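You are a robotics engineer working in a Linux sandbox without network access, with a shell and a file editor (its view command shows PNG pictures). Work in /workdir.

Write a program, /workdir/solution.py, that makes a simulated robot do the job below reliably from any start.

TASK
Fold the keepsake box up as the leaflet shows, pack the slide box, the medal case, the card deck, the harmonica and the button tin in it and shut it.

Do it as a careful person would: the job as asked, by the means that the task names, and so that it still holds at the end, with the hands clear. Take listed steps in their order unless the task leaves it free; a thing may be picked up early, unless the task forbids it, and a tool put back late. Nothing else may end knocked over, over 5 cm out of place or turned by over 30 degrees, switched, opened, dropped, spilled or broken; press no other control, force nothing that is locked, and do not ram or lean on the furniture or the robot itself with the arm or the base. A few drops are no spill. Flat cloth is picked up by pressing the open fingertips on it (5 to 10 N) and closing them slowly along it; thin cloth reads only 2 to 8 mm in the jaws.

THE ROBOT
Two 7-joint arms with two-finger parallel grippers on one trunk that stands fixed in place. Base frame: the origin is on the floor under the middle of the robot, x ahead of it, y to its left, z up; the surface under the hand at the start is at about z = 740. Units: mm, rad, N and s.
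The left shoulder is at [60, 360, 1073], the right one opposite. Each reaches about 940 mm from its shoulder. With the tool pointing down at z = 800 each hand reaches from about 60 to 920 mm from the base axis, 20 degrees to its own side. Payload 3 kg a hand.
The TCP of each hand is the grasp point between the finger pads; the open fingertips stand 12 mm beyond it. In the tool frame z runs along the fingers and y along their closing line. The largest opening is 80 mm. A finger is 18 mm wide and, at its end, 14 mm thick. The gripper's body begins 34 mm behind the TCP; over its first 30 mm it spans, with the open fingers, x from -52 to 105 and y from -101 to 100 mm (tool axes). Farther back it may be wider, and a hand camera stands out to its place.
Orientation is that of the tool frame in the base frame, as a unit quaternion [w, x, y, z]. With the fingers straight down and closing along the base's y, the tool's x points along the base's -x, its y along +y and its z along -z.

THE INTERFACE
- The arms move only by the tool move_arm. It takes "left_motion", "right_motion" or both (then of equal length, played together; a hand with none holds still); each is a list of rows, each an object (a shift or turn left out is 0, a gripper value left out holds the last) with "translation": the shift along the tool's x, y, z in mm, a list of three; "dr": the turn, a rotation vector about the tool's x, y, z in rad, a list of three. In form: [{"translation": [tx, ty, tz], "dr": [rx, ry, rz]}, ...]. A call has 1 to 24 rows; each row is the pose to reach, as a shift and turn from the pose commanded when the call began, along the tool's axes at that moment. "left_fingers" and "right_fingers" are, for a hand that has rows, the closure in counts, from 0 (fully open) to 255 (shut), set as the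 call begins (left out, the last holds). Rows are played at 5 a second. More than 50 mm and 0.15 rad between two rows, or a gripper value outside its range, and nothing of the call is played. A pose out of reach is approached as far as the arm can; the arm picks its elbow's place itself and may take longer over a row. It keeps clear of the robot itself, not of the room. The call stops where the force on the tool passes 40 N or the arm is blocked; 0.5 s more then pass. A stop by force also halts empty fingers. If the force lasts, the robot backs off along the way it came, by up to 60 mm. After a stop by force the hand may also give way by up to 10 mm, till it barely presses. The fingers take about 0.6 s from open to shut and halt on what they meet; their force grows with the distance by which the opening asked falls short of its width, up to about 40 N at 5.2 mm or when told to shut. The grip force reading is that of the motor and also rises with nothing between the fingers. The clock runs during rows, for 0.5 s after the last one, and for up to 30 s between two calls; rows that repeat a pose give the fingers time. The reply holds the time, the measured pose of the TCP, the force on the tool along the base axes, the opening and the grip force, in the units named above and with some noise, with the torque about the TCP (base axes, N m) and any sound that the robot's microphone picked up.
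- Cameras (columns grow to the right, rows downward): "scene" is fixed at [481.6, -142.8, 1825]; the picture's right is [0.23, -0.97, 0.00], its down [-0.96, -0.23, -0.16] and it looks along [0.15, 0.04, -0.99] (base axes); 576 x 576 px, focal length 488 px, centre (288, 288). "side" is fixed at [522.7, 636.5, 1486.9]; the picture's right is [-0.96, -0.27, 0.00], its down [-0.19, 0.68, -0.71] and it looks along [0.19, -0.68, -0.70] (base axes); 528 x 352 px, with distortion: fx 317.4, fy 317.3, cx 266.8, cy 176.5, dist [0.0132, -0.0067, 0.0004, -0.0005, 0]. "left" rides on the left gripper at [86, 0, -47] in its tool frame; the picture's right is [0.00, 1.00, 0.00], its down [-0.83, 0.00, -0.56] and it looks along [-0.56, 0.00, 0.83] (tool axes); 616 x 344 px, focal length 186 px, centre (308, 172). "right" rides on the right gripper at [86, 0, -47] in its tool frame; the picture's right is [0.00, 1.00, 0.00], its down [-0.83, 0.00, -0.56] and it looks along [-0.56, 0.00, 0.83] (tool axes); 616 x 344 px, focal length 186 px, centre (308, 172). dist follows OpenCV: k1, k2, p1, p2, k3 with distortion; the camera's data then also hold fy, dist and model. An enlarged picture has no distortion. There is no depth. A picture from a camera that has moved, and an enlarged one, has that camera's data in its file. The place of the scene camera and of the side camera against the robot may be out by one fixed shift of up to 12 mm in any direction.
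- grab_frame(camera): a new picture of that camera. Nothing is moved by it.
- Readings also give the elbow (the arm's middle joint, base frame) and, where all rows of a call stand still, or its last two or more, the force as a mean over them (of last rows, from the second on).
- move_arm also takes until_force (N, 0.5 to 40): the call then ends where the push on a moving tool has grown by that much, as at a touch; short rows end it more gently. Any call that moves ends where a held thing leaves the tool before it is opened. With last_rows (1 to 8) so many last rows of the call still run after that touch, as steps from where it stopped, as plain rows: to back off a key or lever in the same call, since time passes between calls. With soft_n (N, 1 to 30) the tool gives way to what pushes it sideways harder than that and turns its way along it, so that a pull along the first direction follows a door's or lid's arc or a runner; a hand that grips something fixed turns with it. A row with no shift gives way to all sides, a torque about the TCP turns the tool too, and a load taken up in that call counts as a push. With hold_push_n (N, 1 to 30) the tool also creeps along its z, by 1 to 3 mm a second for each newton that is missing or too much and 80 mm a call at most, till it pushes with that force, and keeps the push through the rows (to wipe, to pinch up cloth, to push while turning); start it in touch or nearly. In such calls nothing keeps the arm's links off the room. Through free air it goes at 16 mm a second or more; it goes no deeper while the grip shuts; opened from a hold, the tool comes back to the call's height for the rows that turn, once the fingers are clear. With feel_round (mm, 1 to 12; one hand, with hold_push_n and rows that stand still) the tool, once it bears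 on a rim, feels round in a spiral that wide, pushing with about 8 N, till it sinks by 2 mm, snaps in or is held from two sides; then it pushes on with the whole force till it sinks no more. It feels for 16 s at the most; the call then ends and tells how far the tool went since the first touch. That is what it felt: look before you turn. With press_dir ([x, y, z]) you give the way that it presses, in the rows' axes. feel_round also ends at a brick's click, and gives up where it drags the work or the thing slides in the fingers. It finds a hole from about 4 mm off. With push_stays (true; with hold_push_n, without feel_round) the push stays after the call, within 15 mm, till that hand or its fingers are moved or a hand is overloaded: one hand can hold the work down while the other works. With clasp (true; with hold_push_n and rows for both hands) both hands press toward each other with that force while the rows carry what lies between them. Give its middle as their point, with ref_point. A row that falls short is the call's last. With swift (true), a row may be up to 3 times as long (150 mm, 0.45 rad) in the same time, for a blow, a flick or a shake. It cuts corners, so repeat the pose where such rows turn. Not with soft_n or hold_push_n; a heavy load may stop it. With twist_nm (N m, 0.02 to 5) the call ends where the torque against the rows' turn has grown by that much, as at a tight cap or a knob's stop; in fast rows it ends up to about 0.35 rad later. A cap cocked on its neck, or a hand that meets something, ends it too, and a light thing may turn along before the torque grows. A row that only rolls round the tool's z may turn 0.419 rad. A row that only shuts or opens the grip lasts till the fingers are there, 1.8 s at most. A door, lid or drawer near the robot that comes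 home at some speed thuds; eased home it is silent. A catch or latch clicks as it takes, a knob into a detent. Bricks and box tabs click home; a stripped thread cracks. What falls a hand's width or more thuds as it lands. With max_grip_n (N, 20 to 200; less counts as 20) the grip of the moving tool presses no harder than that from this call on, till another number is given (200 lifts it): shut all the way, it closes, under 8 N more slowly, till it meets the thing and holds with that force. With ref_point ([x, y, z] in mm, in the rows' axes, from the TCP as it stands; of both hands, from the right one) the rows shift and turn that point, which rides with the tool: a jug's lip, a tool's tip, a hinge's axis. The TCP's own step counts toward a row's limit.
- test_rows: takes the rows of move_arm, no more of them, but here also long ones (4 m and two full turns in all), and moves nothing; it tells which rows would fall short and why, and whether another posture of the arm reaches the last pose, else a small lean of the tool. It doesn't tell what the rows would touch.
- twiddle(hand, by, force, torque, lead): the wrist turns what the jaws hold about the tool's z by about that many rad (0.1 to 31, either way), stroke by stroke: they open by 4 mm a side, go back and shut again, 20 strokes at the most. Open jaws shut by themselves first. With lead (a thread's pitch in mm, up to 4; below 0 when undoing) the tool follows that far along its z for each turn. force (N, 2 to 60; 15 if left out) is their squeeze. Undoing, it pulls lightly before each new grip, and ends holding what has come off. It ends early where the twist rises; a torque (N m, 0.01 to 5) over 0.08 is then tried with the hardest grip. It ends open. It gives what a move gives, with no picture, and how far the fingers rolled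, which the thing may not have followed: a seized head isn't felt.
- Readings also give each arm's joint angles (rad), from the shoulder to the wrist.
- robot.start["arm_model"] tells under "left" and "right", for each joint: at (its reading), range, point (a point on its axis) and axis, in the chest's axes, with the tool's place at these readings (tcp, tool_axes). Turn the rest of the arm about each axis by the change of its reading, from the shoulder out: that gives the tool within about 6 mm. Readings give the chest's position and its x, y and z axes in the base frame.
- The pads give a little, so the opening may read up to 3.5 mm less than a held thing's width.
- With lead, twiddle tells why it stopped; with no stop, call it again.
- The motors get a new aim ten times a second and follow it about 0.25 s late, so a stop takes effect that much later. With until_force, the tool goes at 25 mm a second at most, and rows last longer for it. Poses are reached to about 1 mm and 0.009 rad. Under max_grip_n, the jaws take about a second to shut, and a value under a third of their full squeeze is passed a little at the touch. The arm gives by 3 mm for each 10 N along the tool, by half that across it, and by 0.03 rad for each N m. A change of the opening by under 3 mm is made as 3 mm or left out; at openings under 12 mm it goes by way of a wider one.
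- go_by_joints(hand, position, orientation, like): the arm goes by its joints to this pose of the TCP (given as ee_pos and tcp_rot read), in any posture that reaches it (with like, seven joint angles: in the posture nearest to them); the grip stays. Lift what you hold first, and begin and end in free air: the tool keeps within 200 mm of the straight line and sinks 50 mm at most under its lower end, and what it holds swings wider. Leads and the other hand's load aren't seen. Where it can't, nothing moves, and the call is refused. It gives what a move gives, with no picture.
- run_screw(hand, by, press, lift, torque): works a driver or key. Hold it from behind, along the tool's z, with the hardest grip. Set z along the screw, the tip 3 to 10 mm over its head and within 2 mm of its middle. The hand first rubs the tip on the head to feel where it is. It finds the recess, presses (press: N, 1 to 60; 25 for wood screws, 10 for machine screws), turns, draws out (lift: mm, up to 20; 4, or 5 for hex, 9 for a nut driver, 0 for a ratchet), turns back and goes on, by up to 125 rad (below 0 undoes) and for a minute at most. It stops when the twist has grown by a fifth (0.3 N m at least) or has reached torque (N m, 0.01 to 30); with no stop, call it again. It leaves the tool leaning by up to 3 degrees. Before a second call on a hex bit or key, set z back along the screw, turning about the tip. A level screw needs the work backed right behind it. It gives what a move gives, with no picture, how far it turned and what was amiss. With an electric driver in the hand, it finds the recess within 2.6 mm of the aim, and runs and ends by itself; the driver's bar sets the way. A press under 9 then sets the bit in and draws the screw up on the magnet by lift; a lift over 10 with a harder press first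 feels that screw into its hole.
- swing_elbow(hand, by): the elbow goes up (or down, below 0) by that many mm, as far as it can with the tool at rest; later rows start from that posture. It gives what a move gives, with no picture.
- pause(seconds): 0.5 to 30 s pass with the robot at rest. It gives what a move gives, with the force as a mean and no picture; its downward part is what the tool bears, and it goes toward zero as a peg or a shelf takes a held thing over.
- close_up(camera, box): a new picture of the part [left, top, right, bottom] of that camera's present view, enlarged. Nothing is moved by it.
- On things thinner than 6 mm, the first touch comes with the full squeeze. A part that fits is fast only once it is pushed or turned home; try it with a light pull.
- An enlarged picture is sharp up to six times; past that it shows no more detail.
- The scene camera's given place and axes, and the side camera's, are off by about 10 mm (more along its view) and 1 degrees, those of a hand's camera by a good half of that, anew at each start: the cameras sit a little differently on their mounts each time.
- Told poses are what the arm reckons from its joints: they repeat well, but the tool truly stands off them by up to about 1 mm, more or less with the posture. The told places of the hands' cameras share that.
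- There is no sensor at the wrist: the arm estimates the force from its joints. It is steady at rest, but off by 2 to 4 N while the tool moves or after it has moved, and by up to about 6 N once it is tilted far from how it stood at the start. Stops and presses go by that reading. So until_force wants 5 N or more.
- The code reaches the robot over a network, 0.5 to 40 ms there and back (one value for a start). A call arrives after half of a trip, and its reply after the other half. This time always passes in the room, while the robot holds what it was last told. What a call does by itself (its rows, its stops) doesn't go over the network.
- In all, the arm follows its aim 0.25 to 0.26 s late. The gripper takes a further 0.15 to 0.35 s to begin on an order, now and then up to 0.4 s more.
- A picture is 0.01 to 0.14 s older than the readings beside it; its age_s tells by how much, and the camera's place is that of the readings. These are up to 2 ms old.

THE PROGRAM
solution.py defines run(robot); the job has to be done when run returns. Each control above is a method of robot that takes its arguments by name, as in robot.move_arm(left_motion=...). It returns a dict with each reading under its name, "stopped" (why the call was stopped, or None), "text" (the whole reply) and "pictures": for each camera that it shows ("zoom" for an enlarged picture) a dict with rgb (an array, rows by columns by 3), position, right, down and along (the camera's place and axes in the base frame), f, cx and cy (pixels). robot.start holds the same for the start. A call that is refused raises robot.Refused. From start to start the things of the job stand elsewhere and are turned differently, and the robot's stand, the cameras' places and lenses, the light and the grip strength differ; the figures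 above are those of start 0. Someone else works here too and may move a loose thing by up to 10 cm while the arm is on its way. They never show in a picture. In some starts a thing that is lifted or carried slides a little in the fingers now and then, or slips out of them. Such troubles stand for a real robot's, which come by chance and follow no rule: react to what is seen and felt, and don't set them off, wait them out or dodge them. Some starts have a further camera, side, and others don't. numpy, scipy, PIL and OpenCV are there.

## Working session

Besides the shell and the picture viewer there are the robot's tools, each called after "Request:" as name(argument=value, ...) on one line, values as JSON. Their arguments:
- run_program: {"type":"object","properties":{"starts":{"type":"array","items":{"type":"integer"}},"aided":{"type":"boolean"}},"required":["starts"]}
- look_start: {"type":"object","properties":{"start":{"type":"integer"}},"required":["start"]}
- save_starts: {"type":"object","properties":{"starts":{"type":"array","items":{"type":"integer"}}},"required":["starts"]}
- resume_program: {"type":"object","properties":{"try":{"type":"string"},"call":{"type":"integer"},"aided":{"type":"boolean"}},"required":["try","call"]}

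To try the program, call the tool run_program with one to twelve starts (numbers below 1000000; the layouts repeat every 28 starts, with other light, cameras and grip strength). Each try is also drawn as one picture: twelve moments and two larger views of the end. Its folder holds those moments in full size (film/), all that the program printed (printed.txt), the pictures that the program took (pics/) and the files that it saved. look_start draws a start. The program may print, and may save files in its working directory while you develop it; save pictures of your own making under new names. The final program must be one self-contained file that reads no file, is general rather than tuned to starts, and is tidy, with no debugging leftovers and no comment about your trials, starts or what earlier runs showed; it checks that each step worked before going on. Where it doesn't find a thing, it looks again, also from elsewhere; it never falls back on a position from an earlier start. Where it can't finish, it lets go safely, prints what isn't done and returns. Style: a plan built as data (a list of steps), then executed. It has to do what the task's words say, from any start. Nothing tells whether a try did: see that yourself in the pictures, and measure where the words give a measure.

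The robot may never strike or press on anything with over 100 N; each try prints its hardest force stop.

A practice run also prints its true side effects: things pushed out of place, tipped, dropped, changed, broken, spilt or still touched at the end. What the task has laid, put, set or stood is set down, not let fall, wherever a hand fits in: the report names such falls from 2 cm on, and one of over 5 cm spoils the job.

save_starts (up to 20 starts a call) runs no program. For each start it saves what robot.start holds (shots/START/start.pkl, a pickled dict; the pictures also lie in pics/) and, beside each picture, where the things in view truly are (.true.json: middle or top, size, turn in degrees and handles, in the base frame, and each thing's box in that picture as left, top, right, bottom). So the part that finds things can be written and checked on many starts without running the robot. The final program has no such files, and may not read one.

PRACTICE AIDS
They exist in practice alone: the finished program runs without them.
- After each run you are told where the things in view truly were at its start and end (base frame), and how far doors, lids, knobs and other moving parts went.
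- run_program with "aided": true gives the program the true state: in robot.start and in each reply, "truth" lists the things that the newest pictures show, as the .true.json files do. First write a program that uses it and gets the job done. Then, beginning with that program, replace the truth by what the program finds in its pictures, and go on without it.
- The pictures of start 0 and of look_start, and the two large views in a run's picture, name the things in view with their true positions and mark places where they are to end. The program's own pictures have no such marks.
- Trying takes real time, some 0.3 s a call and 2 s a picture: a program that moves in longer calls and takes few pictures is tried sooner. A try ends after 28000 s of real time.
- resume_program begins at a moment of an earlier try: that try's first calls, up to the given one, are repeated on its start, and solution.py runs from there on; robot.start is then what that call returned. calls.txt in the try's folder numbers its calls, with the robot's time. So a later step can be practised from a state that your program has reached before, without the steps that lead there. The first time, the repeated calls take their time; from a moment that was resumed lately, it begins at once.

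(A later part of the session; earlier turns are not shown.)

```bash
cd /workdir; cat src/g_fold.py
```

```text
# The roll of the inner wall: y and z of the inner fingertip's edge, the hand's lean and its gap.
ROLL = ((-150, 70, 36, 45), (-122, 58, 36, 45), (-99, 57, 36, 45), (-85, 61, 36, 45), (-72.5, 64, 36, 45),
        (-68, 53, 27, 46), (-68.5, 43.5, 19, 42.5), (-72, 34.5, 11, 37.5), (-76, 26, 3, 33))

# The tucking in of the flap: the angles of the lid and the flap that the fingers are set for.
FOLD_FLAP = ((73, 25), (73, 45), (73, 62), (73, 78), (73, 94))
SINK_FLAP = ((74, 117), (78, 117), (81, 110), (83, 101))


def along_front(angle):
    """The direction, as (y, z), of a front panel that has been raised by angle."""
    return unit(180 - angle)


class Job(Bench):
    """The steps of the leaflet, and the packing."""

    def raise_panel(self, name, aim, least):
        """Fold a panel up till it stays at about aim, and at least at least."""
        hand = self.hand_for(self.blank.point(*PANELS[name].hinge))

        def poses():
            crease = Crease(self.blank, name, hand)
            return [crease.above(-170, 82), crease.above(-5, 72)]

        goal, swept = aim / SET, None
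        for _ in range(14):
            self.arms.take_turn(hand)
            self.look(hand, poses, {name: (-4, 124)}, gap=80)
            crease = Crease(self.blank, name, hand)
            if crease.angle > least:
                return
            if swept == goal:
                goal = min(goal + (aim - crease.angle) / SET, 178)
            if name != 'near side' and self.off_place() > (25 if reach(hand, crease.origin) < REACH - 15 else 12):
                self.settle()
                swept = None
                continue
            pinch = Pinch(self.arms, hand, crease, self.gain[hand])
            try:
                swept = pinch.sweep(goal) if crease.length * unit(crease.angle)[1] > 23 else pinch.climb()
            except Stopped:
                swept = None
            pinch.leave()
        raise GiveUp(f'the {name} does not stay up')

    def crease_sides(self):
        """Press both side walls far over, so that they stay upright."""
        self.settle(leeway=20)
        self.hold_down('left', 240)
        for name in ('far side', 'near side'):
            def poses():
                crease = Crease(self.blank, name, 'right')
                return [crease.above(-150, 90), crease.above(0, 85)]

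            ears = [name.replace('side', end + ' ear') for end in ('front', 'back')]
            self.look('right', poses, {name: (40, 124)}, gap=0)
            for goal in (160, 164, 168):
                if self.blank[name] < 90:
                    crease = Crease(self.blank, name, 'right')
                    self.blank[name], self.blank[ears[0]], self.blank[ears[1]] = 90, -42, -42
                    self.press_over('right', crease, goal)
                    self.look('right', poses, {name: (40, 124), ears[1]: (-56, 4)})
            if self.blank[name] < 84:
                raise GiveUp(f'the {name} leans out')
        self.release()

    def press_over(self, hand, crease, goal, most=31):
        """Push a standing wall inward with shut fingers, then press on its edge till it is at goal."""
        arms = self.arms

        def pose(angle, radius, off=0.0):
            out, height = radius * unit(angle) + (HALF_CARD + off) * unit(angle - 90)
            return crease.pose(crease.point(out, HALF_CARD + height), 0, 0)

        start = pose(crease.angle, 43, 11)
        arms.move(hand, [raised(start, 45), start])
        zero = arms.force(hand)
        arms.move(hand, [pose(90, 43), pose(105, 43), pose(120, 46), pose(130, 52), pose(135, 56)], step=8)
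        for _ in range(14):
            height = arms.pose(hand)[0][2] - TIP - TABLE - 2.8
            angle = 180 - np.degrees(np.arcsin(np.clip(height / crease.length, 0, 1)))
            if angle > goal:
                break
            shift = arms.trim(hand, zero + most * UP, 3.5)
            lead = (crease.point(crease.length * unit(angle + 3)[0] + FINGER - 5, 0) - arms.pose(hand)[0]) @ crease.out
            arms.move(hand, [(arms.aim[hand][0] + shift + (np.clip(lead, -3, 3) - shift @ crease.out) * crease.out,
                              crease.level)] * 3)
        arms.pause(4)
        arms.move(hand, [pose(150, 47), pose(135, 43), pose(120, 43), pose(105, 43), pose(90, 43, 3)], step=6)
        arms.rise(hand, 45)

    def fold_ears(self, end, aim):
        """Swing the two ears of one end in, while the other hand keeps the blank down."""
        hand, sign = ('left', 1) if end == 'back' else ('right', -1)
        self.settle(leeway=20)
        self.hold_down(OTHER[hand], -185 if end == 'back' else 220)
        for side, across in (('far', 1), ('near', -1)):
            name = f'{side} {end} ear'

            def pose(angle, off=0.0):
                rotation = self.blank.axes @ rx(-20 * sign) @ DOWN
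                along, normal = unit(angle - 90), unit(angle)
                spot = (42 if angle > 0 else 30) * along - (HALF_CARD + off) * normal
                spot[0] -= HALF_FINGER * np.clip(5 * normal[0], -1, 1)
                if angle < 0:
                    spot[0] = 59.8 * along[0] - HALF_CARD - HALF_FINGER - off
                point = self.blank.point(across * (101.6 - spot[0]), sign * (103.2 - spot[1]), 20)
                return tip_pose(point, rotation, y=-sign * FINGER)

            def poses():
                return [self.hover(across * 90, sign * 110, 110)]

            for attempt in range(4):
                self.look(hand, poses, {name: (-56, 100)}, gap=0)
                if self.blank[name] > 45:
                    break
                if attempt == 3:
                    raise GiveUp(f'the {name} does not stay in')
                first = min(self.blank[name] - 6, -10)
                self.arms.move(hand, [raised(pose(first, 6), 60), pose(first, 6)])
                goal = aim / SET
                path = (first / 2, 1, 10, 20, 30, 45, 60, 75, 90, 105, 120, 135, goal)
                self.arms.move(hand, [pose(angle) for angle in path], step=7)
                self.arms.pause(4)
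                self.arms.move(hand, [pose(angle) for angle in (130, 110, 90, 75)], step=8)
                self.arms.rise(hand, 60)
                self.blank[name], self.blank[f'{side} side'] = aim, 89
            self.blank[name] = aim
        self.arms.park(hand)
        self.release()

    def look_at_front(self, spans):
        self.arms.straighten('right')
        self.look('right', lambda: [self.hover(0, -240, 100), self.hover(0, -140, 130)], spans, gap=56)

    def raise_front(self):
        """Lift the front wall, with the standing inner wall as its handle."""
        arms, blank = self.arms, self.blank
        self.settle(leeway=20)
        self.hold_down('left', 220)
        for _ in range(4):
            self.look_at_front({'front wall': (-2, 94), 'wall top': (10, 110)})
            low = blank['front wall']
            if low > 33:
                return

            def pose(angle, out=0.0):
                handle = 75 + angle / 3
                y, z = [-106.5, HALF_CARD] + 51.1 * along_front(angle) + (36.5 + out) * along_front(handle)
                return blank.point(0, y, z), blank.axes @ rx(90 - handle) @ DOWN

            arms.move('right', [raised(pose(low, 45), 30), pose(low, 45), pose(low)])
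            arms.grip('right', 0, rows=6, max_grip_n=20)
            if 1 < arms.gap('right') < 6:
                arms.move('right', [pose(angle) for angle in np.linspace(low, 88, 8)], step=4)
                arms.pause(4)
                arms.move('right', [pose(75), pose(62)], step=5)
                blank['front wall'], blank['wall top'] = 46, 43
            arms.grip('right', 44, max_grip_n=200)
            arms.rise('right', 60)
        raise GiveUp('the front wall does not stay up')

    def jaws(self, y, z, lean, gap):
        """The pose with the right hand astride the front wall, its inner fingertip's edge at (y, z)."""
        return tip_pose(self.blank.point(0, y, z), self.blank.axes @ rx(lean) @ DOWN, y=gap / 2)

    def roll_inner_wall(self):
        """Stand the front wall up with the outer finger, and roll the inner wall down with the inner one."""
        if not self.holder:
            self.hold_down('left', 220)
        self.arms.travel('right', self.jaws(-172, 80, 36, 45), gap=45, height=135)
        for y, z, lean, gap in ROLL:
            self.arms.move('right', [self.jaws(y, z, lean, gap)], gap, step=6, swing=3.5)
        self.release()

    def astride(self, lean):
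        """The pose with the double wall deep between the fingers."""
        return self.blank.point(0, -103.2, 26), self.blank.axes @ rx(lean) @ DOWN

    def press_wall(self, gap, strokes=0, force=28):
        """Press on the double wall with the palm. Each stroke draws its top inward, while the fingers give way."""
        arms = self.arms
        arms.grip('right', gap, max_grip_n=200)
        arms.move('right', [self.astride(0)], swing=4)
        wanted = arms.force('right') + force * UP
        arms.bear('right', wanted, limit=3)
        for stroke in range(1, strokes + 1):
            arms.shift('right', self.blank.axes @ [0, 3, 0], gap + 4 * min(stroke, 3), step=1)
            arms.bear('right', wanted, limit=2, steps=2)
        arms.pause(3)
        arms.shift('right', UP * (self.astride(0)[0] - arms.aim['right'][0])[2], gap, step=4)

    def seat_tabs(self):
        """Pinch the double wall and rock the hand, which works the tabs into their slots, till they click."""
        arms = self.arms
        arms.move('right', [self.jaws(-78, 14, -12, 35)], gap=35, step=8, swing=3.5)
        for _ in range(4):
            arms.move('right', [self.astride(-12)] * 5, gap=0, step=3, max_grip_n=24)
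            for _ in range(4):
                if not arms.clicks:
                    arms.move('right', [self.astride(lean) for lean in (3, 3, -12, -12)], swing=2)
            if not arms.clicks and arms.gap('right') > 14:
                self.press_wall(arms.gap('right') + 6, strokes=6)
            elif not arms.clicks:
                self.press_wall(15, strokes=2)
                self.press_wall(10)
                self.press_wall(13)
            if arms.clicks:
                self.press_wall(32, force=33)
                break
        else:
            arms.grip('right', 80)
        arms.rise('right', 70)

    def lock_front(self):
        """Roll the inner wall over the ears, and press its tabs into their slots."""
        arms, blank = self.arms, self.blank
        for attempt in range(5):
            if attempt or not self.holder:
                self.look_at_front({'front wall': (30, 94), 'inner wall': (0, 110)})
            if blank['front wall'] < 82:
                arms.clicks = 0
                self.roll_inner_wall()
            else:
                arms.travel('right', self.jaws(-70, 30, 0, 50), gap=50)
            blank['front wall'], blank['wall top'], blank['inner wall'] = 89, 70, 50
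            self.seat_tabs()
            if arms.clicks:
                blank['wall top'] = blank['inner wall'] = 90
                self.look_at_front({'front wall': (30, 94)})
                if blank['front wall'] > 82:
                    return
        raise GiveUp('the tabs of the front wall do not catch')

    # ---- packing

    def is_packed(self, name):
        corners = self.blank.local(THINGS[name].body(self.places[name]))
        return bool((abs(corners[:, :2]) < 104).all())

    def pack(self, name):
        """Lay a keepsake in its place in the box."""
        arms, blank = self.arms, self.blank
        x, y, yaw = THINGS[name].spot
        for attempt in range(10):
            hand = self.approach(name)
            if not self.take(hand, name):
                continue

            def pose(height=0.0, nudge=0.0):
                return self.hover(*([x, y] + nudge * unit(yaw)), 12 + height, -yaw * SIDE[hand])

            arms.shift(hand, 15 * UP, step=8)
            self.look(hand, lambda: [self.hover(0, 0, 72), pose(60)])
            if not self.holds(hand, name):
                self.held = None
                self.seek(name)
                continue
            if attempt < 5 and not self.is_centred(hand, name):
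                arms.move(hand, [self.hover(0, 0, 72)])
                if not self.is_centred(hand, name):
                    self.put_down(hand, name, self.places[name])
                    continue
            for nudge in (0, 7, -7, 14, -14):
                arms.move(hand, [pose(arms.aim[hand][0][2] - pose()[0][2], nudge)])
                if self.lower(hand, pose(0, nudge)):
                    break
            else:
                raise Stopped(f'the {name} does not go down in the box')
            self.places[name] = np.append(blank.point(x, y)[:2], blank.yaw + yaw)
            if not self.sight_below(hand, name, lambda spot: self.floor_at(spot) > 0, 3.0):
                self.seek(name)
            if self.is_packed(name):
                self.packed.add(name)
                return
        raise GiveUp(f'the {name} is not in the box')

    # ---- the lid

    def lid_point(self, back, lid, length):
        """The point (y, z) that lies at length along the lid."""
        return [106.5, HALF_CARD] + 51.1 * unit(back) + length * unit(back + lid)

    def look_at_lid(self, hand):
        self.arms.take_turn(hand)
        self.look(hand, lambda: [self.hover(-200, 160 + 100 * SIDE[hand], 260)],
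                  {'back wall': (0, 90), 'lid': (0, 70)}, gap=50)

    def on_flap(self, back, lid, lean, pull=0.0, out=0.0):
        """The pose of a hand that holds the flap, at these angles of the back wall, the lid and the hand."""
        y, z = self.lid_point(back, lid, 203.5 + pull) + (30 + out) * unit(90 + lean)
        return self.blank.point(-30, y, z), self.blank.axes @ rx(lean) @ ry(-15) @ DOWN

    def take_flap(self, hand):
        """Grip the flap, and return the angles at which it is held."""
        back, lid = self.blank['back wall'], self.blank['lid']
        angles = back, lid, np.clip(back + lid + self.blank['flap'] - 75, -12, 55)
        self.arms.move(hand, [self.on_flap(*angles, out=70), self.on_flap(*angles)], gap=60)
        self.arms.grip(hand, 0, rows=6, max_grip_n=20)
        self.check_flap(hand)
        return angles

    def check_flap(self, hand):
        if not 1 < self.arms.gap(hand) < 7:
            raise Stopped('the flap is not in the fingers')

    def swing_lid(self, hand, first, last, pull=0.0):
        """Swing the held flap from the first angles to the last, on an arc that is wider than the lid's by pull."""
        self.blank['back wall'] = 28        # where it springs back to, should the hand have to let go
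        for stretch in np.split(np.linspace(0, 1, 31)[1:], 10):
            way = [first + np.subtract(last, first) * [part, min(1, 3.5 * part), part] for part in stretch]
            self.arms.move(hand, [self.on_flap(*angles, pull) for angles in way], step=14)
            self.arms.tuck_elbow(hand)
            self.check_flap(hand)

    def swing_back_wall(self, hold, force, top, end):
        """Swing the flap to the angles top and then to end, while the right hand presses on the box at hold()."""
        arms = self.arms
        arms.take_turn('right')
        self.look('right', lambda: [self.hover(0, -80, 130)], gap=0)
        arms.travel('right', raised(hold(), 70))
        self.press_on('right', hold(), force)
        self.look('left', lambda: [self.hover(-70, 330, self.blank.height + 75)], gap=50)
        self.swing_lid('left', self.take_flap('left'), top, pull=4)
        arms.pause(4)
        self.swing_lid('left', top, end, pull=2)
        arms.pause(3)
        arms.grip('left', 64, max_grip_n=200)
        arms.move('left', [self.on_flap(*end, out=70)])
        self.blank['back wall'] = end[0]
        self.release()

    def crease_back_wall(self):
        """Bend the back wall with the base held down and the lid taut, so that the lid's own crease stays stiff."""
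        for _ in range(3):
            self.look_at_lid('left')
            if self.blank['back wall'] > 10:
                return
            self.swing_back_wall(lambda: self.hover(0, -5, 3, -45), 25, (62, 0, 3), (25, 0, -10))
        raise GiveUp('the back wall does not take a crease')

    def fold_back_wall(self):
        """Fold the back wall upright and, since it does not stay so by itself, lay it open again for the packing."""
        def hold():
            return tip_pose(self.blank.point(35, -104.5, 54), self.blank.axes @ rx(42) @ DOWN, y=-FINGER)

        self.look_at_lid('left')
        for _ in range(3):
            self.swing_back_wall(hold, 13, (95, 0, 28), (0.5, 0, 12))
            self.look_at_lid('left')
            if self.blank['back wall'] + self.blank['lid'] < 11:
                return
        raise GiveUp('the lid does not stay open')

    def draw_box_along(self, *place):
        """Draw the box by its front wall to where both hands reach the lid."""
        self.choose_work_place(*place)
        self.drag('right', lambda: self.hover(0, -103.2, 38), 9.5, 15)

    def backing(self, x, y, z, lean):
        """The left hand's pose for leaning its shut fingers on the box from behind."""
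        return tip_pose(self.blank.point(x, y, z), self.blank.axes @ rx(-lean) @ rz(-90) @ DOWN, x=-HALF_FINGER)

    def raise_lid(self):
        """Stand the back wall and the lid up, and back them with the left hand."""
        arms, blank = self.arms, self.blank
        self.look_at_lid('right')
        if blank['lid'] > 30:
            raise GiveUp('the lid has sprung open')
        upright = 88, 8, 66
        self.swing_lid('right', self.take_flap('right'), upright)
        self.holder = 'left'
        blank['back wall'], blank['lid'], blank['flap'] = 86, 6, 58
        arms.move('left', [self.backing(-65, 220, 130, 55)], gap=0)
        arms.move('left', [self.backing(-65, 120, 112, 55), self.backing(-65, 104, 112, 55)], step=12)
        arms.pause(2)
        arms.aim['left'] = arms.pose('left')
        arms.grip('right', 60, max_grip_n=200)
        arms.move('right', [self.on_flap(*upright, out=55)], gap=80)
        self.look('right', lambda: [self.hover(-40, -90, 260)], {'lid': (-4, 36)})
        arms.park('right')

    def straddle(self, lid, flap, back=45.0, gap=None, lean=None):
        """The right hand's pose and gap with one fingertip on the lid and the other on the flap."""
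        on_lid = self.lid_point(88, lid, 203 - back) + HALF_CARD * unit(lid - 2)
        on_flap = self.lid_point(88, lid, 203) + 22 * unit(88 + lid + flap) + HALF_CARD * unit(lid + flap - 2)
        gap = gap or float(np.linalg.norm(on_lid - on_flap))
        lean = heading(on_lid - on_flap) if lean is None else lean
        return tip_pose(self.blank.point(35, *on_lid), self.blank.axes @ rx(lean) @ DOWN, y=gap / 2), gap

    def lid_slope(self):
        """Look by how many degrees the lid stands open."""
        self.blank['back wall'], self.blank['flap'] = 88, 87
        self.look('right', lambda: [self.hover(-40, -90, 260), self.hover(-140, -110, 195)],
                  {'lid': (36, 100), 'back wall': (36, 90), 'flap': (36, 92)}, gap=80)
        if self.blank['back wall'] < 70:
            raise GiveUp('the back wall has not come up')
        return 180 - self.blank['back wall'] - self.blank['lid']

    def pinch_lid(self, angles, more=0):
        """Take the right hand's fingertips through these angles of the lid and the flap."""
        for lid, flap in angles:
            pose, gap = self.straddle(lid, flap + more)
            self.arms.move('right', [pose] * 2, gap, step=10, swing=3.5)

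    def tuck_flap(self):
        """Bring the lid down and tuck its flap in behind the front wall, with the left hand as a stop for the box."""
        arms, blank = self.arms, self.blank
        if not self.holder:
            self.raise_lid()
        position, rotation = arms.aim['left']
        behind = blank.local(position + rotation @ [-HALF_FINGER, 0, TIP])[1] + 18
        start = tip_pose(blank.point(35, behind, 237), blank.axes @ rx(-8) @ DOWN, y=40)
        arms.travel('right', raised(start, 60), height=325)
        if arms.touch('right', start, 9):
            raise Stopped('the fingers do not pass the top of the lid')
        arms.move('right', [self.straddle(lid, 105, 18 + lid / 5, 80, -8)[0] for lid in (8, 16, 24, 32)], step=12)
        arms.move('left', [self.backing(-65, 122, 112, 55), self.backing(30, 122, 40, 35),
                           self.backing(30, 109.3, 40, 35)], step=12)
        descent = [(lid, 105, 25, 80, -10) for lid in (40, 48, 56, 62, 68, 73)]
        for _ in range(3):
            arms.move('right', [self.straddle(*angles)[0] for angles in descent], step=12)
            free = arms.force('right')[2]
            self.pinch_lid(FOLD_FLAP)
            for more in (0, 12, 24):
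                self.pinch_lid(SINK_FLAP, more)
                if arms.force('right')[2] < free + 9:       # else the flap's edge stands on the front wall
                    break
            pose, gap = self.straddle(*SINK_FLAP[-1], gap=56)
            arms.move('right', [pose] * 3, gap)
            arms.rise('right', 190)
            blank['lid'] = 86
            if self.lid_slope() < 14:
                return
            arms.travel('right', self.straddle(*descent[0])[0], height=270)
        raise GiveUp('the flap does not go in')

    def press_lid(self):
        """Press the lid flush with the walls."""
        arms = self.arms
        for _ in range(3):
            arms.travel('right', self.hover(0, -60, 85), gap=0, height=135)
            arms.touch('right', self.hover(0, -60, 53), 14)
            arms.pause(4)
            arms.rise('right', 60)
            if self.holder:
                self.holder = None
                arms.shift('left', self.blank.axes @ [0, 60, 0])
                arms.park('left')
            self.blank['lid'] = 92
            if self.lid_slope() < 3.5:
                return
        raise GiveUp('the lid does not stay shut')

    def let_go(self):
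        """Put down what is held, open the fingers and take both hands clear, the one that holds the blank last."""
        arms = self.arms
        for hand in sorted(HANDS, key=lambda hand: hand == self.holder):
            try:
                if self.held and self.held[0] == hand and self.holds(hand, self.held[1]):
                    name = self.held[1]
                    self.put_down(hand, name, self.places[name])
                if arms.gap(hand) > 1:
                    arms.grip(hand, 80, max_grip_n=200)
                if hand != self.holder:
                    arms.lift(hand, self.blank.height + 50)
                arms.park(hand)
            except (Stopped, GiveUp, arms.robot.Refused):
                continue
        self.held = self.holder = None

    def stand_clear(self):
        for hand in HANDS:
            self.arms.park(hand)


PLAN = [
    ('find the blank', Job.find_blank),
    ('tune the left camera', Job.tune_camera, 'left'),
    ('tune the right camera', Job.tune_camera, 'right'),
    ('find the keepsakes', Job.survey),
    ('make room', Job.make_room, 120, 600, 630, -30),
    ('raise the near side wall', Job.raise_panel, 'near side', 73, 62),
    ('draw the blank into reach', Job.settle),
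    ('raise the far side wall', Job.raise_panel, 'far side', 73, 62),
    ('crease the side walls upright', Job.crease_sides),
    ('fold the back ears in', Job.fold_ears, 'back', 88),
    ('fold the front ears in', Job.fold_ears, 'front', 85),
    ('shift the blank till the wings lie on the table', Job.shift_blank, 150, 600, 700, -30),
    ('crease the inner wall', Job.raise_panel, 'wall top', 66, 52),
    ('raise the front wall', Job.raise_front),
    ('roll the inner wall into its slots', Job.lock_front),
    ('raise the far wing', Job.raise_panel, 'far wing', 97, 91),
    ('raise the near wing', Job.raise_panel, 'near wing', 97, 91),
    ('raise the flap', Job.raise_panel, 'flap', 58, 48),
    ('draw the box into reach', Job.shift_blank, 150, 600, 655, -30),
    ('crease the back wall', Job.crease_back_wall),
    ('fold the back wall up and open it again', Job.fold_back_wall),
    *[(f'pack the {name}', Job.pack, name) for name in THINGS],
    ('draw the box along', Job.draw_box_along, 112, 620, 660, -205),
    ('raise the back wall and the lid', Job.raise_lid),
    ('bring the lid down and tuck its flap in', Job.tuck_flap),
    ('press the lid shut', Job.press_lid),
    ('take the hands clear', Job.stand_clear),
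]


def carry_out(job, action, arguments, tries=3):
    """Do one step; where a move of it is stopped, let go and begin it anew."""
    for _ in range(tries):
        try:
            return action(job, *arguments)
        except Stopped as stop:
            why = stop
            job.let_go()
    raise GiveUp(why)


def run(robot):
    job = Job(robot)
    for number, (_, action, *arguments) in enumerate(PLAN):
        try:
            carry_out(job, action, arguments)
        except (GiveUp, robot.Refused) as why:
            job.let_go()
            print(f'Gave up: {why}. Not done: ' + '; '.join(step[0] for step in PLAN[number:]))
            return
    print('The box is folded, packed and shut.')
```

```bash
cd /workdir; cat src/a_base.py; cat dev/wrap.py | head -120
```

```text
"""Fold the keepsake box, pack the five keepsakes in it and shut it.

Lengths are in mm, angles in degrees, forces in N. All is worked out for a blank whose lid
lies to the robot's left; for one that lies the other way round, the room is mirrored.

The blank's own frame has its origin on the table under the middle of the base, x across the
blank (away from the robot) and y along it, from the front wall to the lid.
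"""
from collections import namedtuple
from contextlib import suppress

import cv2
import numpy as np
from scipy.spatial.transform import Rotation

TABLE = 740.0
HANDS = ('left', 'right')
OTHER = {'left': 'right', 'right': 'left'}
SIDE = {'left': 1, 'right': -1}
SHOULDER = {hand: np.array([60.0, 360.0 * SIDE[hand], 1073.0]) for hand in HANDS}
REACH = 775.0                       # from the shoulder, in plan, with the fingers on the table
DOWN = np.diag([-1.0, 1.0, -1.0])   # fingers down, closing along y, camera toward the robot
UP = np.array([0.0, 0.0, 1.0])
TIP = 11.7                          # the fingertips' end, beyond the TCP
FINGER = 13.5                       # a fingertip's thickness
HALF_FINGER = 8.75                  # half its width


class Stopped(Exception):
    """A move ended short of its goal."""


class GiveUp(Exception):
    """A step could not be done."""


def turn(axis, angle):
    """The rotation by angle about a unit axis."""
    x, y, z = axis
    cross = np.array([[0, -z, y], [z, 0, -x], [-y, x, 0]], float)
    angle = np.radians(angle)
    return np.eye(3) + np.sin(angle) * cross + (1 - np.cos(angle)) * cross @ cross


def rx(angle):
    return turn((1, 0, 0), angle)


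def ry(angle):
    return turn((0, 1, 0), angle)


def rz(angle):
    return turn((0, 0, 1), angle)


def unit(angle):
    return np.array([np.cos(np.radians(angle)), np.sin(np.radians(angle))])


def heading(vector):
    return float(np.degrees(np.arctan2(vector[1], vector[0])))


def wrap(angle, period=360.0):
    return (angle + period / 2) % period - period / 2


def reach(hand, point):
    return float(np.linalg.norm((np.asarray(point)[:2] - SHOULDER[hand][:2])))


def tip_pose(point, rotation, x=0.0, y=0.0):
    """The pose that brings the point (x, y) of the plane of the fingertips to point."""
    return np.asarray(point, float) - rotation @ [x, y, TIP], rotation


def raised(pose, height):
    return pose[0] + UP * height, pose[1]


# ---------------------------------------------------------------------------------- the arms

class Arms:
    """Moves the hands to poses (position, rotation) given in the base frame."""

    def __init__(self, robot):
        self.robot = robot
        self.reply = robot.start
        self.flip = np.eye(3)
        self.name = {hand: hand for hand in HANDS}
        self.aim = {hand: self.pose(hand) for hand in HANDS}
        self.clicks = 0

    def mirror(self):
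        """From now on, see the room mirrored left to right."""
        self.flip = np.diag([1.0, -1.0, 1.0])
        self.name = OTHER
        old = self.aim
        self.aim = {OTHER[hand]: (self.flip @ p, self.flip @ r @ self.flip) for hand, (p, r) in old.items()}

    def read(self, hand, what):
        return self.reply[f'{self.name[hand]}_{what}']

    def pose(self, hand):
        w, x, y, z = self.read(hand, 'tcp_rot')
        rotation = Rotation.from_quat([x, y, z, w]).as_matrix()
        return self.flip @ self.read(hand, 'ee_pos'), self.flip @ rotation @ self.flip

    def force(self, hand):
        return self.flip @ self.read(hand, 'contact_force')

    def gap(self, hand):
        return self.read(hand, 'finger_gap')

    def call(self, control, **options):
        self.reply = getattr(self.robot, control)(**options)
        self.clicks += str(self.reply.get('heard', '')).count('click')

    def pause(self, seconds):
        self.call('pause', seconds=seconds)
        if self.reply['stopped']:
            self.aim = {hand: self.pose(hand) for hand in HANDS}
            raise Stopped(self.reply['stopped'])

    def picture(self, hand):
        """A picture from the hand at rest in free air."""
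        self.pause(0.5)
        self.aim[hand] = self.pose(hand)
        return self.robot.grab_frame(camera=self.name[hand])['pictures'][self.name[hand]]

    def play(self, hand, poses, gap=None, **options):
        """One call of move_arm, with a row for each pose."""
        name = self.name[hand]
        if gap is not None:
            options[f'{name}_fingers'] = int(round(255 * (1 - np.clip(gap, 0, 80) / 80)))
        for _ in range(10):
            origin, axes = self.aim[hand]
            rows = [{'translation': (self.flip @ axes.T @ (p - origin)).tolist(),
                     'dr': Rotation.from_matrix(self.flip @ axes.T @ r @ self.flip).as_rotvec().tolist()}
                    for p, r in poses]
            self.call('move_arm', **{f'{name}_motion': rows}, **options)
            why = self.reply['stopped']
            if not why and any(key.startswith(name) and 'out of reach' in key for key in self.reply):
                why = 'out of reach'
            if not why:
                self.aim[hand] = poses[-1]
                return
            here = self.aim[hand] = self.pose(hand)
            if 'held thing left' not in why:
                break
            nearest = np.argmin([np.linalg.norm(p - here[0]) + 100 * np.linalg.norm(r - here[1]) for p, r in poses])
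            poses = poses[nearest:]
        raise Stopped(why)

    def move(self, hand, poses, gap=None, step=40.0, swing=7.5, **options):
        """Go through the poses in straight lines, in rows of at most step mm and swing degrees."""
        rows = []
        p0, r0 = self.aim[hand]
        for p, r in poses:
            spin = Rotation.from_matrix(r0.T @ r).as_rotvec()
            span = max(np.linalg.norm(p - p0) / step, np.degrees(np.linalg.norm(spin)) / swing)
            count = max(1, int(np.ceil(span - 1e-6)))
            for part in np.arange(1, count + 1) / count:
                rows.append((p0 + (p - p0) * part, r0 @ Rotation.from_rotvec(spin * part).as_matrix()))
            p0, r0 = p, r
        for first in range(0, len(rows), 24):
            self.play(hand, rows[first:first + 24], gap, **options)

    def shift(self, hand, offset, gap=None, **options):
        p, r = self.aim[hand]
        self.move(hand, [(p + offset, r)], gap, **options)

    def grip(self, hand, gap, rows=4, **options):
        """Open or shut the fingers. A jolt as they meet something is no reason to stop."""
        pose = self.aim[hand]
        try:
            self.play(hand, [pose] * rows, gap, **options)
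        except Stopped:
            self.play(hand, [pose] * rows, gap, **options)

    def touch(self, hand, pose, force=7):
        """Go slowly to pose; True if the hand met something on the way."""
        try:
            self.move(hand, [pose], step=5, until_force=force)
        except Stopped:
            return True
        return False

    def inward(self, hand):
        way = (SHOULDER[hand] - self.aim[hand][0]) * [1, 1, 0]
        return way / np.linalg.norm(way)

    def trim(self, hand, wanted, limit):
        """The shift that brings the force on the tool toward wanted, given how the arm yields."""
        shift = (self.force(hand) - wanted) * [0.13, 0.13, 0.3]
        shift -= 0.22 * shift[2] * self.inward(hand)
        return shift * min(1.0, limit / (np.linalg.norm(shift) + 1e-9))

    def bear(self, hand, wanted, limit=3.5, steps=12):
        """Sink in small steps till the force on the tool is as wanted."""
        for _ in range(steps):
            if self.force(hand)[2] > wanted[2] - 2:
                return
            self.shift(hand, self.trim(hand, wanted, limit), step=1.2)

    def rise(self, hand, height, gap=None):
        """Go straight up out of a contact."""
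        self.shift(hand, UP * height, gap)
        self.aim[hand] = self.pose(hand)

    def lift(self, hand, height):
        """Rise till the TCP is at least height above the table."""
        rise = TABLE + height - self.aim[hand][0][2]
        if rise > 1:
            self.shift(hand, UP * rise)

    def travel(self, hand, pose, gap=None, height=105.0):
        """Go to pose over the top of everything, turning the wrist by way of its middle."""
        p0, r0 = self.aim[hand]
        p1, r1 = pose
        way = []
        if p0[2] < TABLE + height - 1:
            self.lift(hand, height)
            p0 = self.aim[hand][0]
        above = np.append(p1[:2], max(p1[2], TABLE + height))
        start, end = heading(-r0[:, 0]), heading(-r1[:, 0])
        if abs(end - start) > 130:
            way.append(((p0 + above) / 2, rz((start + end) / 2) @ DOWN))
        way.append((above, r1))
        if above[2] > p1[2]:
            way.append(pose)
        self.move(hand, way, gap)

    def park(self, hand):
        """Wait to the side, where the other arm has room. Going by the joints also sets the elbow straight."""
        name, spot = self.name[hand], np.array([350.0, 410.0 * SIDE[hand], TABLE + 230])
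        if np.linalg.norm(self.aim[hand][0] - spot) < 8:
            return
        self.lift(hand, 130)
        swing = -0.17 * SIDE[name]
        try:
            self.call('go_by_joints', hand=name, position=(self.flip @ spot).tolist(), orientation=[0, 0, 1, 0],
                      like=[swing, -0.68, 0, 2.98, 0, 0.85, swing])
        except self.robot.Refused:
            self.travel(hand, (spot, DOWN))
        self.aim[hand] = self.pose(hand)
        if self.reply['stopped']:
            raise Stopped(self.reply['stopped'])

    def tuck_elbow(self, hand):
        """Raise an elbow that is swinging out, where it could meet a wall."""
        if abs(self.read(hand, 'joint angles')[2]) > 0.9:
            with suppress(self.robot.Refused):
                self.call('swing_elbow', hand=self.name[hand], by=100)
                self.aim[hand] = self.pose(hand)

    def take_turn(self, hand):
        """Get the other arm out of the way, and straighten this one if its elbow has wandered."""
        self.park(OTHER[hand])
        self.straighten(hand)

    def straighten(self, hand):
        if abs(self.read(hand, 'joint angles')[2]) > 0.7:
            self.park(hand)




# ======================================================================= development wrapper
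import pickle, time, base64, traceback
np.set_printoptions(precision=1, suppress=True, linewidth=200)
_LOG = open('log.txt', 'w')
_REC = open('rec.pkl', 'wb')
_G = {}
_ABBR = {'front wall': 'FW', 'wall top': 'WT', 'inner wall': 'IW', 'back wall': 'BW', 'lid': 'LID', 'flap': 'FL',
         'near side': 'NS', 'far side': 'FS', 'near front ear': 'nfe', 'far front ear': 'ffe', 'near back ear': 'nbe',
         'far back ear': 'fbe', 'near wing': 'NW', 'far wing': 'FWg'}


def _log(*a):
    p = _G['proxy']
    print(f"#{p.n} {p.t:.0f}s", *a, file=_LOG, flush=True)


def _rec(**k):
    pickle.dump(dict(k, n=_G['proxy'].n), _REC); _REC.flush()


class _Proxy:
    def __init__(s, robot, n):
        s.r, s.n, s.start, s.Refused, s.fresh, s.t = robot, n, robot.start, robot.Refused, {}, robot.start['time_s']
        s.take(robot.start); s.last = robot.start

    def take(s, r):
        s.t = r.get('time_s', s.t)
        if r.get('truth'):
            s.fresh = {t['name']: t for t in r['truth']}

    def __getattr__(s, name):
        f = getattr(s.r, name)

        def call(**kw):
            s.n += 1
            try:
                r = f(**kw)
            except s.Refused as e:
                _log('REFUSED', name, e); raise
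            s.take(r)
            extra = {k: v for k, v in r.items() if k not in s.start and k not in ('truth', 'text') and not any(w in k for w in ('allow', 'mean force', 'taken', 'stops so far', 'stopped in', 'still pressing'))}
            if name == 'move_arm':
                h = 'left' if 'left_motion' in kw else 'right'
                _rec(kind='move', hand=h, t=s.t, pos=r[h + '_ee_pos'], rot=r[h + '_tcp_rot'], F=r[h + '_contact_force'], gap=r[h + '_finger_gap'],
                     gf=r[h + '_finger_force'], q={x: r[x + '_joint angles'] for x in HANDS}, truth=_tstr(), stopped=r['stopped'],
                     opts={k: v for k, v in kw.items() if 'motion' not in k}, rows=len(kw[h + '_motion']))
            if name == 'swing_elbow':
                _log('  elbow', kw['hand'], s.last.get(kw['hand'] + '_elbow'), '->', r[kw['hand'] + '_elbow'])
            if name != 'grab_frame':
                s.last = r
            if name in ('go_by_joints', 'swing_elbow'):
                h = kw['hand']
                _rec(kind='move', hand=h, t=s.t, pos=r[h + '_ee_pos'], rot=r[h + '_tcp_rot'], F=r[h + '_contact_force'], gap=r[h + '_finger_gap'],
                     gf=r[h + '_finger_force'], q={x: r[x + '_joint angles'] for x in HANDS}, truth=_tstr(), stopped=r['stopped'], opts={'joints': 1}, rows=0)
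            if r.get('stopped'):
                _log('  STOP', name, r['stopped'][:95], '|', _tstr())
            if extra:
                _log('  extra', str(extra)[:260])
            return r
        return call


def _mirrored():
    return 'job' in _G and _G['job'].arms.flip[1, 1] < 0


def _true():
    f = _G['proxy'].fresh
    st = np.full(3 + len(HINGES), np.nan)
    m = _mirrored()
    if 'keepsake box' in f:
        t = f['keepsake box']
        st[:3] = t['centre'][0], t['centre'][1], t['yaw']
        if m:
            st[1:3] = -st[1], wrap(180 - st[2])
    for h in HINGES:
        n = h.replace('near', 'right' if m else 'left').replace('far', 'left' if m else 'right').replace('wing', 'lid wing').replace('flap', 'lid flap')
        if 'keepsake box ' + n in f:
            st[INDEX[h]] = f['keepsake box ' + n]['now']
    return st


def _true_thing(name):
    t = _G['proxy'].fresh.get(name)
    if not t:
        return np.full(3, np.nan)
    return np.array([t['centre'][0], t['centre'][1], t['yaw']]) * ([1, -1, -1] if _mirrored() else 1)


def _tstr():
    t = _true()
    tilt = _G['proxy'].fresh.get('keepsake box', {}).get('tilt', 0)
    return f"T {t[0]:.0f} {t[1]:.0f} {t[2]:.0f} " + (f'tilt{tilt} ' if tilt else '') + ' '.join(f'{_ABBR[h]}={t[INDEX[h]]:.0f}' for h in HINGES if abs(t[INDEX[h]]) > 0.9)


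def _cmp(state):
    t = _true()
    e = state - t
    return (f"at {state[0]:.0f} {state[1]:.0f} {state[2]:.1f} err {e[0]:.1f} {e[1]:.1f} {wrap(e[2]):.1f} | " +
            ' '.join(f'{_ABBR[h]}={state[INDEX[h]]:.0f}/{t[INDEX[h]]:.0f}' for h in HINGES if abs(t[INDEX[h]]) > 0.9 or abs(state[INDEX[h]]) > 0.9))


def _hook(cls, name, before=None, after=None):
    f = getattr(cls, name)

    def g(self, *a, **k):
        ctx = before(self, *a, **k) if before else None
        r = f(self, *a, **k)
        if after:
            x = after(self, ctx, r, *a, **k)
            if x is not None:
                return x
        return r
    setattr(cls, name, g)


def _view_after(self, ctx, r, picture, camera, flip, tool, gap, load=()):
    self.n = _G['proxy'].n
```

```bash
cd /workdir; sed -n 120,220p dev/wrap.py; ls; ls -d */ | head -30; ls runs 2>/dev/null | tail -30
```

```text
    self.n = _G['proxy'].n
    _rec(kind='view', picture={k: v for k, v in picture.items() if k != 'rgb'}, mount=camera.mount.copy(), cast=camera.cast.copy(), flip=flip, tool=tool,
         gap=gap, load=load, true=_true(), things={n: _true_thing(n) for n in THINGS})


_hook(View, '__init__', after=_view_after)
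_fine = fine_fit


def fine_fit(*a, **k):
    r = _fine(*a, **k)
    _G.setdefault('shares', []).append(round(r[1], 2))
    return r


def _measure_before(self, views, spans=None):
    _G['shares'] = []
    return self.blank.state.copy(), time.process_time()


def _measure_after(self, ctx, ok, views, spans=None):
    _rec(kind='measure', views=[v.n for v in views], prior=ctx[0], spans=spans, state=self.blank.state.copy(), ok=ok, true=_true(), shares=_G['shares'])
    _log('  measure', 'ok' if ok else 'FAILED', _G['shares'], f'{time.process_time() - ctx[1]:.1f}s', _cmp(self.blank.state))
    if CHEAT:
        t = _true()
        e = abs(self.blank.state - t)
        bad = e > np.r_[4, 6, 2, np.full(len(HINGES), 9)]
        if bad.any() or not ok:
            _log('  CHEAT', [(['x', 'y', 'yaw'] + HINGES)[i] for i in np.flatnonzero(bad)])
            self.blank.state = np.where(bad, t, self.blank.state)
            return True


_hook(Bench, 'measure', _measure_before, _measure_after)


def _sight_after(self, ctx, ok, name, views, allowed, floor=0.0):
    t = _true_thing(name)
    p = self.places.get(name, np.full(3, np.nan))
    _rec(kind='sight', views=[v.n for v in views], name=name, floor=floor, place=p, ok=ok, true=t, state=self.blank.state.copy(), before=ctx)
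    _log('  sight', name, 'ok' if ok else 'FAILED', p, 'err', np.r_[p[:2] - t[:2], wrap(p[2] - t[2], 180)], _G.get('fits'))


def _sight_before(self, name, *a, **k):
    _G['fits'] = []
    return self.places.get(name)


_hook(Bench, 'sight', _sight_before, _sight_after)
_find = find_thing


def find_thing(*a, **k):
    r = _find(*a, **k)
    _G.setdefault('fits', []).append(round(r[1], 2))
    return r


def _clear(*a, **k):
    _G['shares'] = []


_hook(Bench, 'find_blank', _clear, lambda self, c, r: _log('  found', _G['shares'], _cmp(self.blank.state)))
_hook(Bench, 'tune_camera', _clear, lambda self, c, r, hand: _log('  tuned', hand, _G['shares'], _cmp(self.blank.state), 'mount', self.cameras[hand].mount.round(2).tolist(), 'cast', self.cameras[hand].cast.round(2).tolist(), 'gain', round(self.gain[hand], 2)))
_hook(Bench, 'survey', None, lambda self, c, r: _log('  edge', self.edge, 'work', self.work.state[:3]))


def _trace(cls, name):
    def brief(a):
        return [np.round(x, 1).tolist() if isinstance(x, (np.ndarray, float)) else x for x in a if isinstance(x, (str, int, float, np.ndarray))]
    _hook(cls, name, lambda self, *a, **k: _log(' >', name, *brief(a)), lambda self, c, r, *a, **k: _log(' <', name, *brief([r]), _tstr()))


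for _c, _names in TRACE(globals()):
    for _n in _names.split():
        _trace(_c, _n)


def _save(job, number):
    d = {k: v for k, v in job.__dict__.items() if k not in ('arms', 'cameras', 'blank', 'work')}
    _rec(kind='step', number=number, title=PLAN[number][0], job=d, blank=job.blank.state, work=job.work.state, cams={h: c.__dict__ for h, c in job.cameras.items()},
         arms={k: v for k, v in job.arms.__dict__.items() if k not in ('robot', 'reply')})


_carry = carry_out


def run(robot):
    saved = pickle.loads(base64.b64decode(RESUME)) if RESUME and robot.start['time_s'] > 1 else None
    if saved:
        def _far(s):
            a = s['arms']
            return sum(np.linalg.norm(a['flip'] @ a['aim'][h][0] - robot.start[a['name'][h] + '_ee_pos']) for h in HANDS)
        saved = min(saved, key=_far)
    proxy = _G['proxy'] = _Proxy(robot, saved['n'] if saved else 0)
    job = _G['job'] = Job(proxy)
    first = 0
    if saved:
        job.__dict__.update(saved['job']); job.arms.__dict__.update(saved['arms'])
        job.blank.state, job.work.state = saved['blank'], saved['work']
        for h in HANDS:
__pycache__
dev
pics
runs
shots
sol_104.py
solution.py
src
src_088
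src_090
src_097
src_100
src_102
src_103
src_104
start0
tmp
__pycache__/
dev/
pics/
runs/
shots/
src/
src_088/
src_090/
src_097/
src_100/
src_102/
src_103/
src_104/
start0/
tmp/
105_start126
105_start127
105_start128
105_start129
105_start130
105_start131
105_start14
105_start19
105_start42
105_start47
105_start70
105_start75
106_start14
106_start19
106_start42
106_start43
106_start44
106_start45
106_start46
106_start48
106_start49
106_start50
106_start51
106_start52
107_start14
107_start154
107_start182
107_start19
107_start42
107_start98
```

```bash
cd /workdir; grep -h "sight " runs/106_*/log.txt | head -30; python3 - <<'E'
import re,glob
import numpy as np
rows=[]
for f in glob.glob('/workdir/runs/10[56]_*/log.txt'):
    for l in open(f):
        m=re.search(r'sight (.*?) (ok|FAILED) \[(.*?)\] err \[(.*?)\] \[(.*?)\]',l)
        if m and m.group(5) and ',' not in m.group(5):
            e=[float(x) for x in m.group(4).split()]
            rows.append((m.group(1),float(m.group(5)),e,f.split('/')[-2]))
for lo,hi in ((-1,0.4),(0.4,.5),(.5,.6),(.6,.7),(.7,.8),(.8,2)):
    r=[x for x in rows if lo<x[1]<=hi]
    print(lo,hi,len(r))
    if hi<=0.7:
        for x in r: print('    ',x)
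E
```

```text
#52 64s   sight slide box ok [595.6 375.1   9. ] err [-1.4 -0.9  0. ] [0.89, 0.0]
#52 64s   sight medal case ok [706.8 365.4 -77.2] err [-0.2  0.4 -2.2] [0.83, 0.73]
#52 64s   sight card deck ok [ 542.2 -476.6  -48. ] err [0.2 0.4 2. ] [0.0, 0.98]
#52 64s   sight harmonica ok [ 778.8 -370.8   -3. ] err [-1.2  2.2  1. ] [0.82, 0.34]
#52 64s   sight button tin ok [ 848.  -484.3    0. ] err [  3.   -0.3 -66. ] [0.95, 0.92]
#56 69s   sight slide box ok [596.9 375.1   8.2] err [-0.1 -0.9 -0.8] [0.97]
#66 85s   sight slide box ok [590.1 467.9   0.8] err [-0.9 -0.1 -0.2] [0.98]
#69 89s   sight medal case ok [706.9 364.5 105. ] err [-0.1 -0.5  0. ] [0.88]
#79 104s   sight medal case ok [710.3 456.8   0.8] err [-0.7 -0.2 -0.2] [0.92]
#1162 1487s   sight slide box ok [590.2 467.8   0. ] err [-0.8 -0.2 -1. ] [0.98]
#1182 1515s   sight slide box ok [643.3 -68.6  91.5] err [ 0.3 -0.6  0.5] [0.97]
#1185 1519s   sight medal case ok [709.7 457.    0.8] err [-1.3  0.  -0.2] [0.88]
#1205 1546s   sight medal case ok [645.3  14.3  90.8] err [-0.7  1.3  0.8] [0.64]
#1210 1553s   sight card deck ok [ 541.  -477.1  -49.5] err [-1.  -0.1  0.5] [0.93]
#1230 1577s   sight card deck ok [563.7 -65.    0.8] err [-1.3  0.   0.8] [0.89]
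#1233 1582s   sight harmonica ok [ 780.8 -365.9  163.5] err [  0.8   7.1 -12.5] [0.53]
#1236 1585s   sight harmonica ok [ 778.3 -369.3    0. ] err [-1.7  3.7  4. ] [0.83]
#1239 1587s   sight harmonica ok [ 778.2 -367.4  -18. ] err [ -1.8   5.6 -14. ] [0.49]
#1242 1590s   sight harmonica ok [ 778.8 -372.   177. ] err [-1.2  1.   1. ] [0.79]
#1245 1592s   sight harmonica ok [ 779.5 -369.2  -21. ] err [ -0.5   3.8 -17. ] [0.49]
#1248 1594s   sight harmonica ok [ 778.8 -369.5    0. ] err [-1.2  3.5  4. ] [0.86]
#1251 1596s   sight harmonica ok [ 778.5 -366.3  -15. ] err [ -1.5   6.7 -11. ] [0.5]
#1254 1599s   sight harmonica ok [ 778.2 -370.2   -1.5] err [-1.8  2.8  2.5] [0.81]
#1257 1601s   sight harmonica ok [ 780.1 -366.8  -18. ] err [  0.1   6.2 -14. ] [0.51]
#1260 1603s   sight harmonica ok [ 778.4 -370.8   -3. ] err [-1.6  2.2  1. ] [0.82]
#52 63s   sight slide box ok [633.1 575.2 -66.8] err [ 0.1  2.2 -0.8] [0.91, 0.0]
#52 63s   sight medal case ok [641.1 448.2  -6. ] err [-3.9  0.2  3. ] [0.74, 0.0]
#52 63s   sight card deck ok [ 589.3 -383.5   52.5] err [0.3 1.5 1.5] [0.0, 0.97]
#52 63s   sight harmonica ok [ 890.  -252.8   64.5] err [ 1.  -0.8 -1.5] [0.91, 0.0]
#52 63s   sight button tin ok [ 734.8 -320.9    0. ] err [  1.8   1.1 -41. ] [0.89, 0.87]
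-1 0.4 4
     ('harmonica', 0.0, [1.9, 2.4, 4.0], '106_start42')
     ('harmonica', 0.08, [4.4, 1.1, 4.8], '105_start42')
     ('button tin', 0.4, [0.3, -1.0, -66.0], '105_start42')
     ('button tin', 0.36, [0.6, -0.9, -41.0], '105_start19')
0.4 0.5 3
     ('harmonica', 0.49, [-1.8, 5.6, -14.0], '106_start14')
     ('harmonica', 0.49, [-0.5, 3.8, -17.0], '106_start14')
     ('harmonica', 0.5, [-1.5, 6.7, -11.0], '106_start14')
0.5 0.6 5
     ('button tin', 0.53, [0.6, 0.7, -65.0], '106_start42')
     ('slide box', 0.6, [1.7, 1.0, 0.5], '106_start48')
     ('button tin', 0.58, [-0.4, 1.7, -41.0], '106_start19')
     ('harmonica', 0.53, [0.8, 7.1, -12.5], '106_start14')
     ('harmonica', 0.51, [0.1, 6.2, -14.0], '106_start14')
0.6 0.7 5
     ('button tin', 0.65, [-0.2, -0.4, -66.0], '106_start42')
     ('button tin', 0.68, [1.4, 0.9, 39.0], '106_start48')
     ('medal case', 0.65, [-1.3, 0.1, -0.8], '106_start19')
     ('medal case', 0.64, [-0.7, 1.3, 0.8], '106_start14')
     ('harmonica', 0.64, [-1.4, 1.4, -0.5], '105_start14')
0.7 0.8 28
0.8 2 232
```

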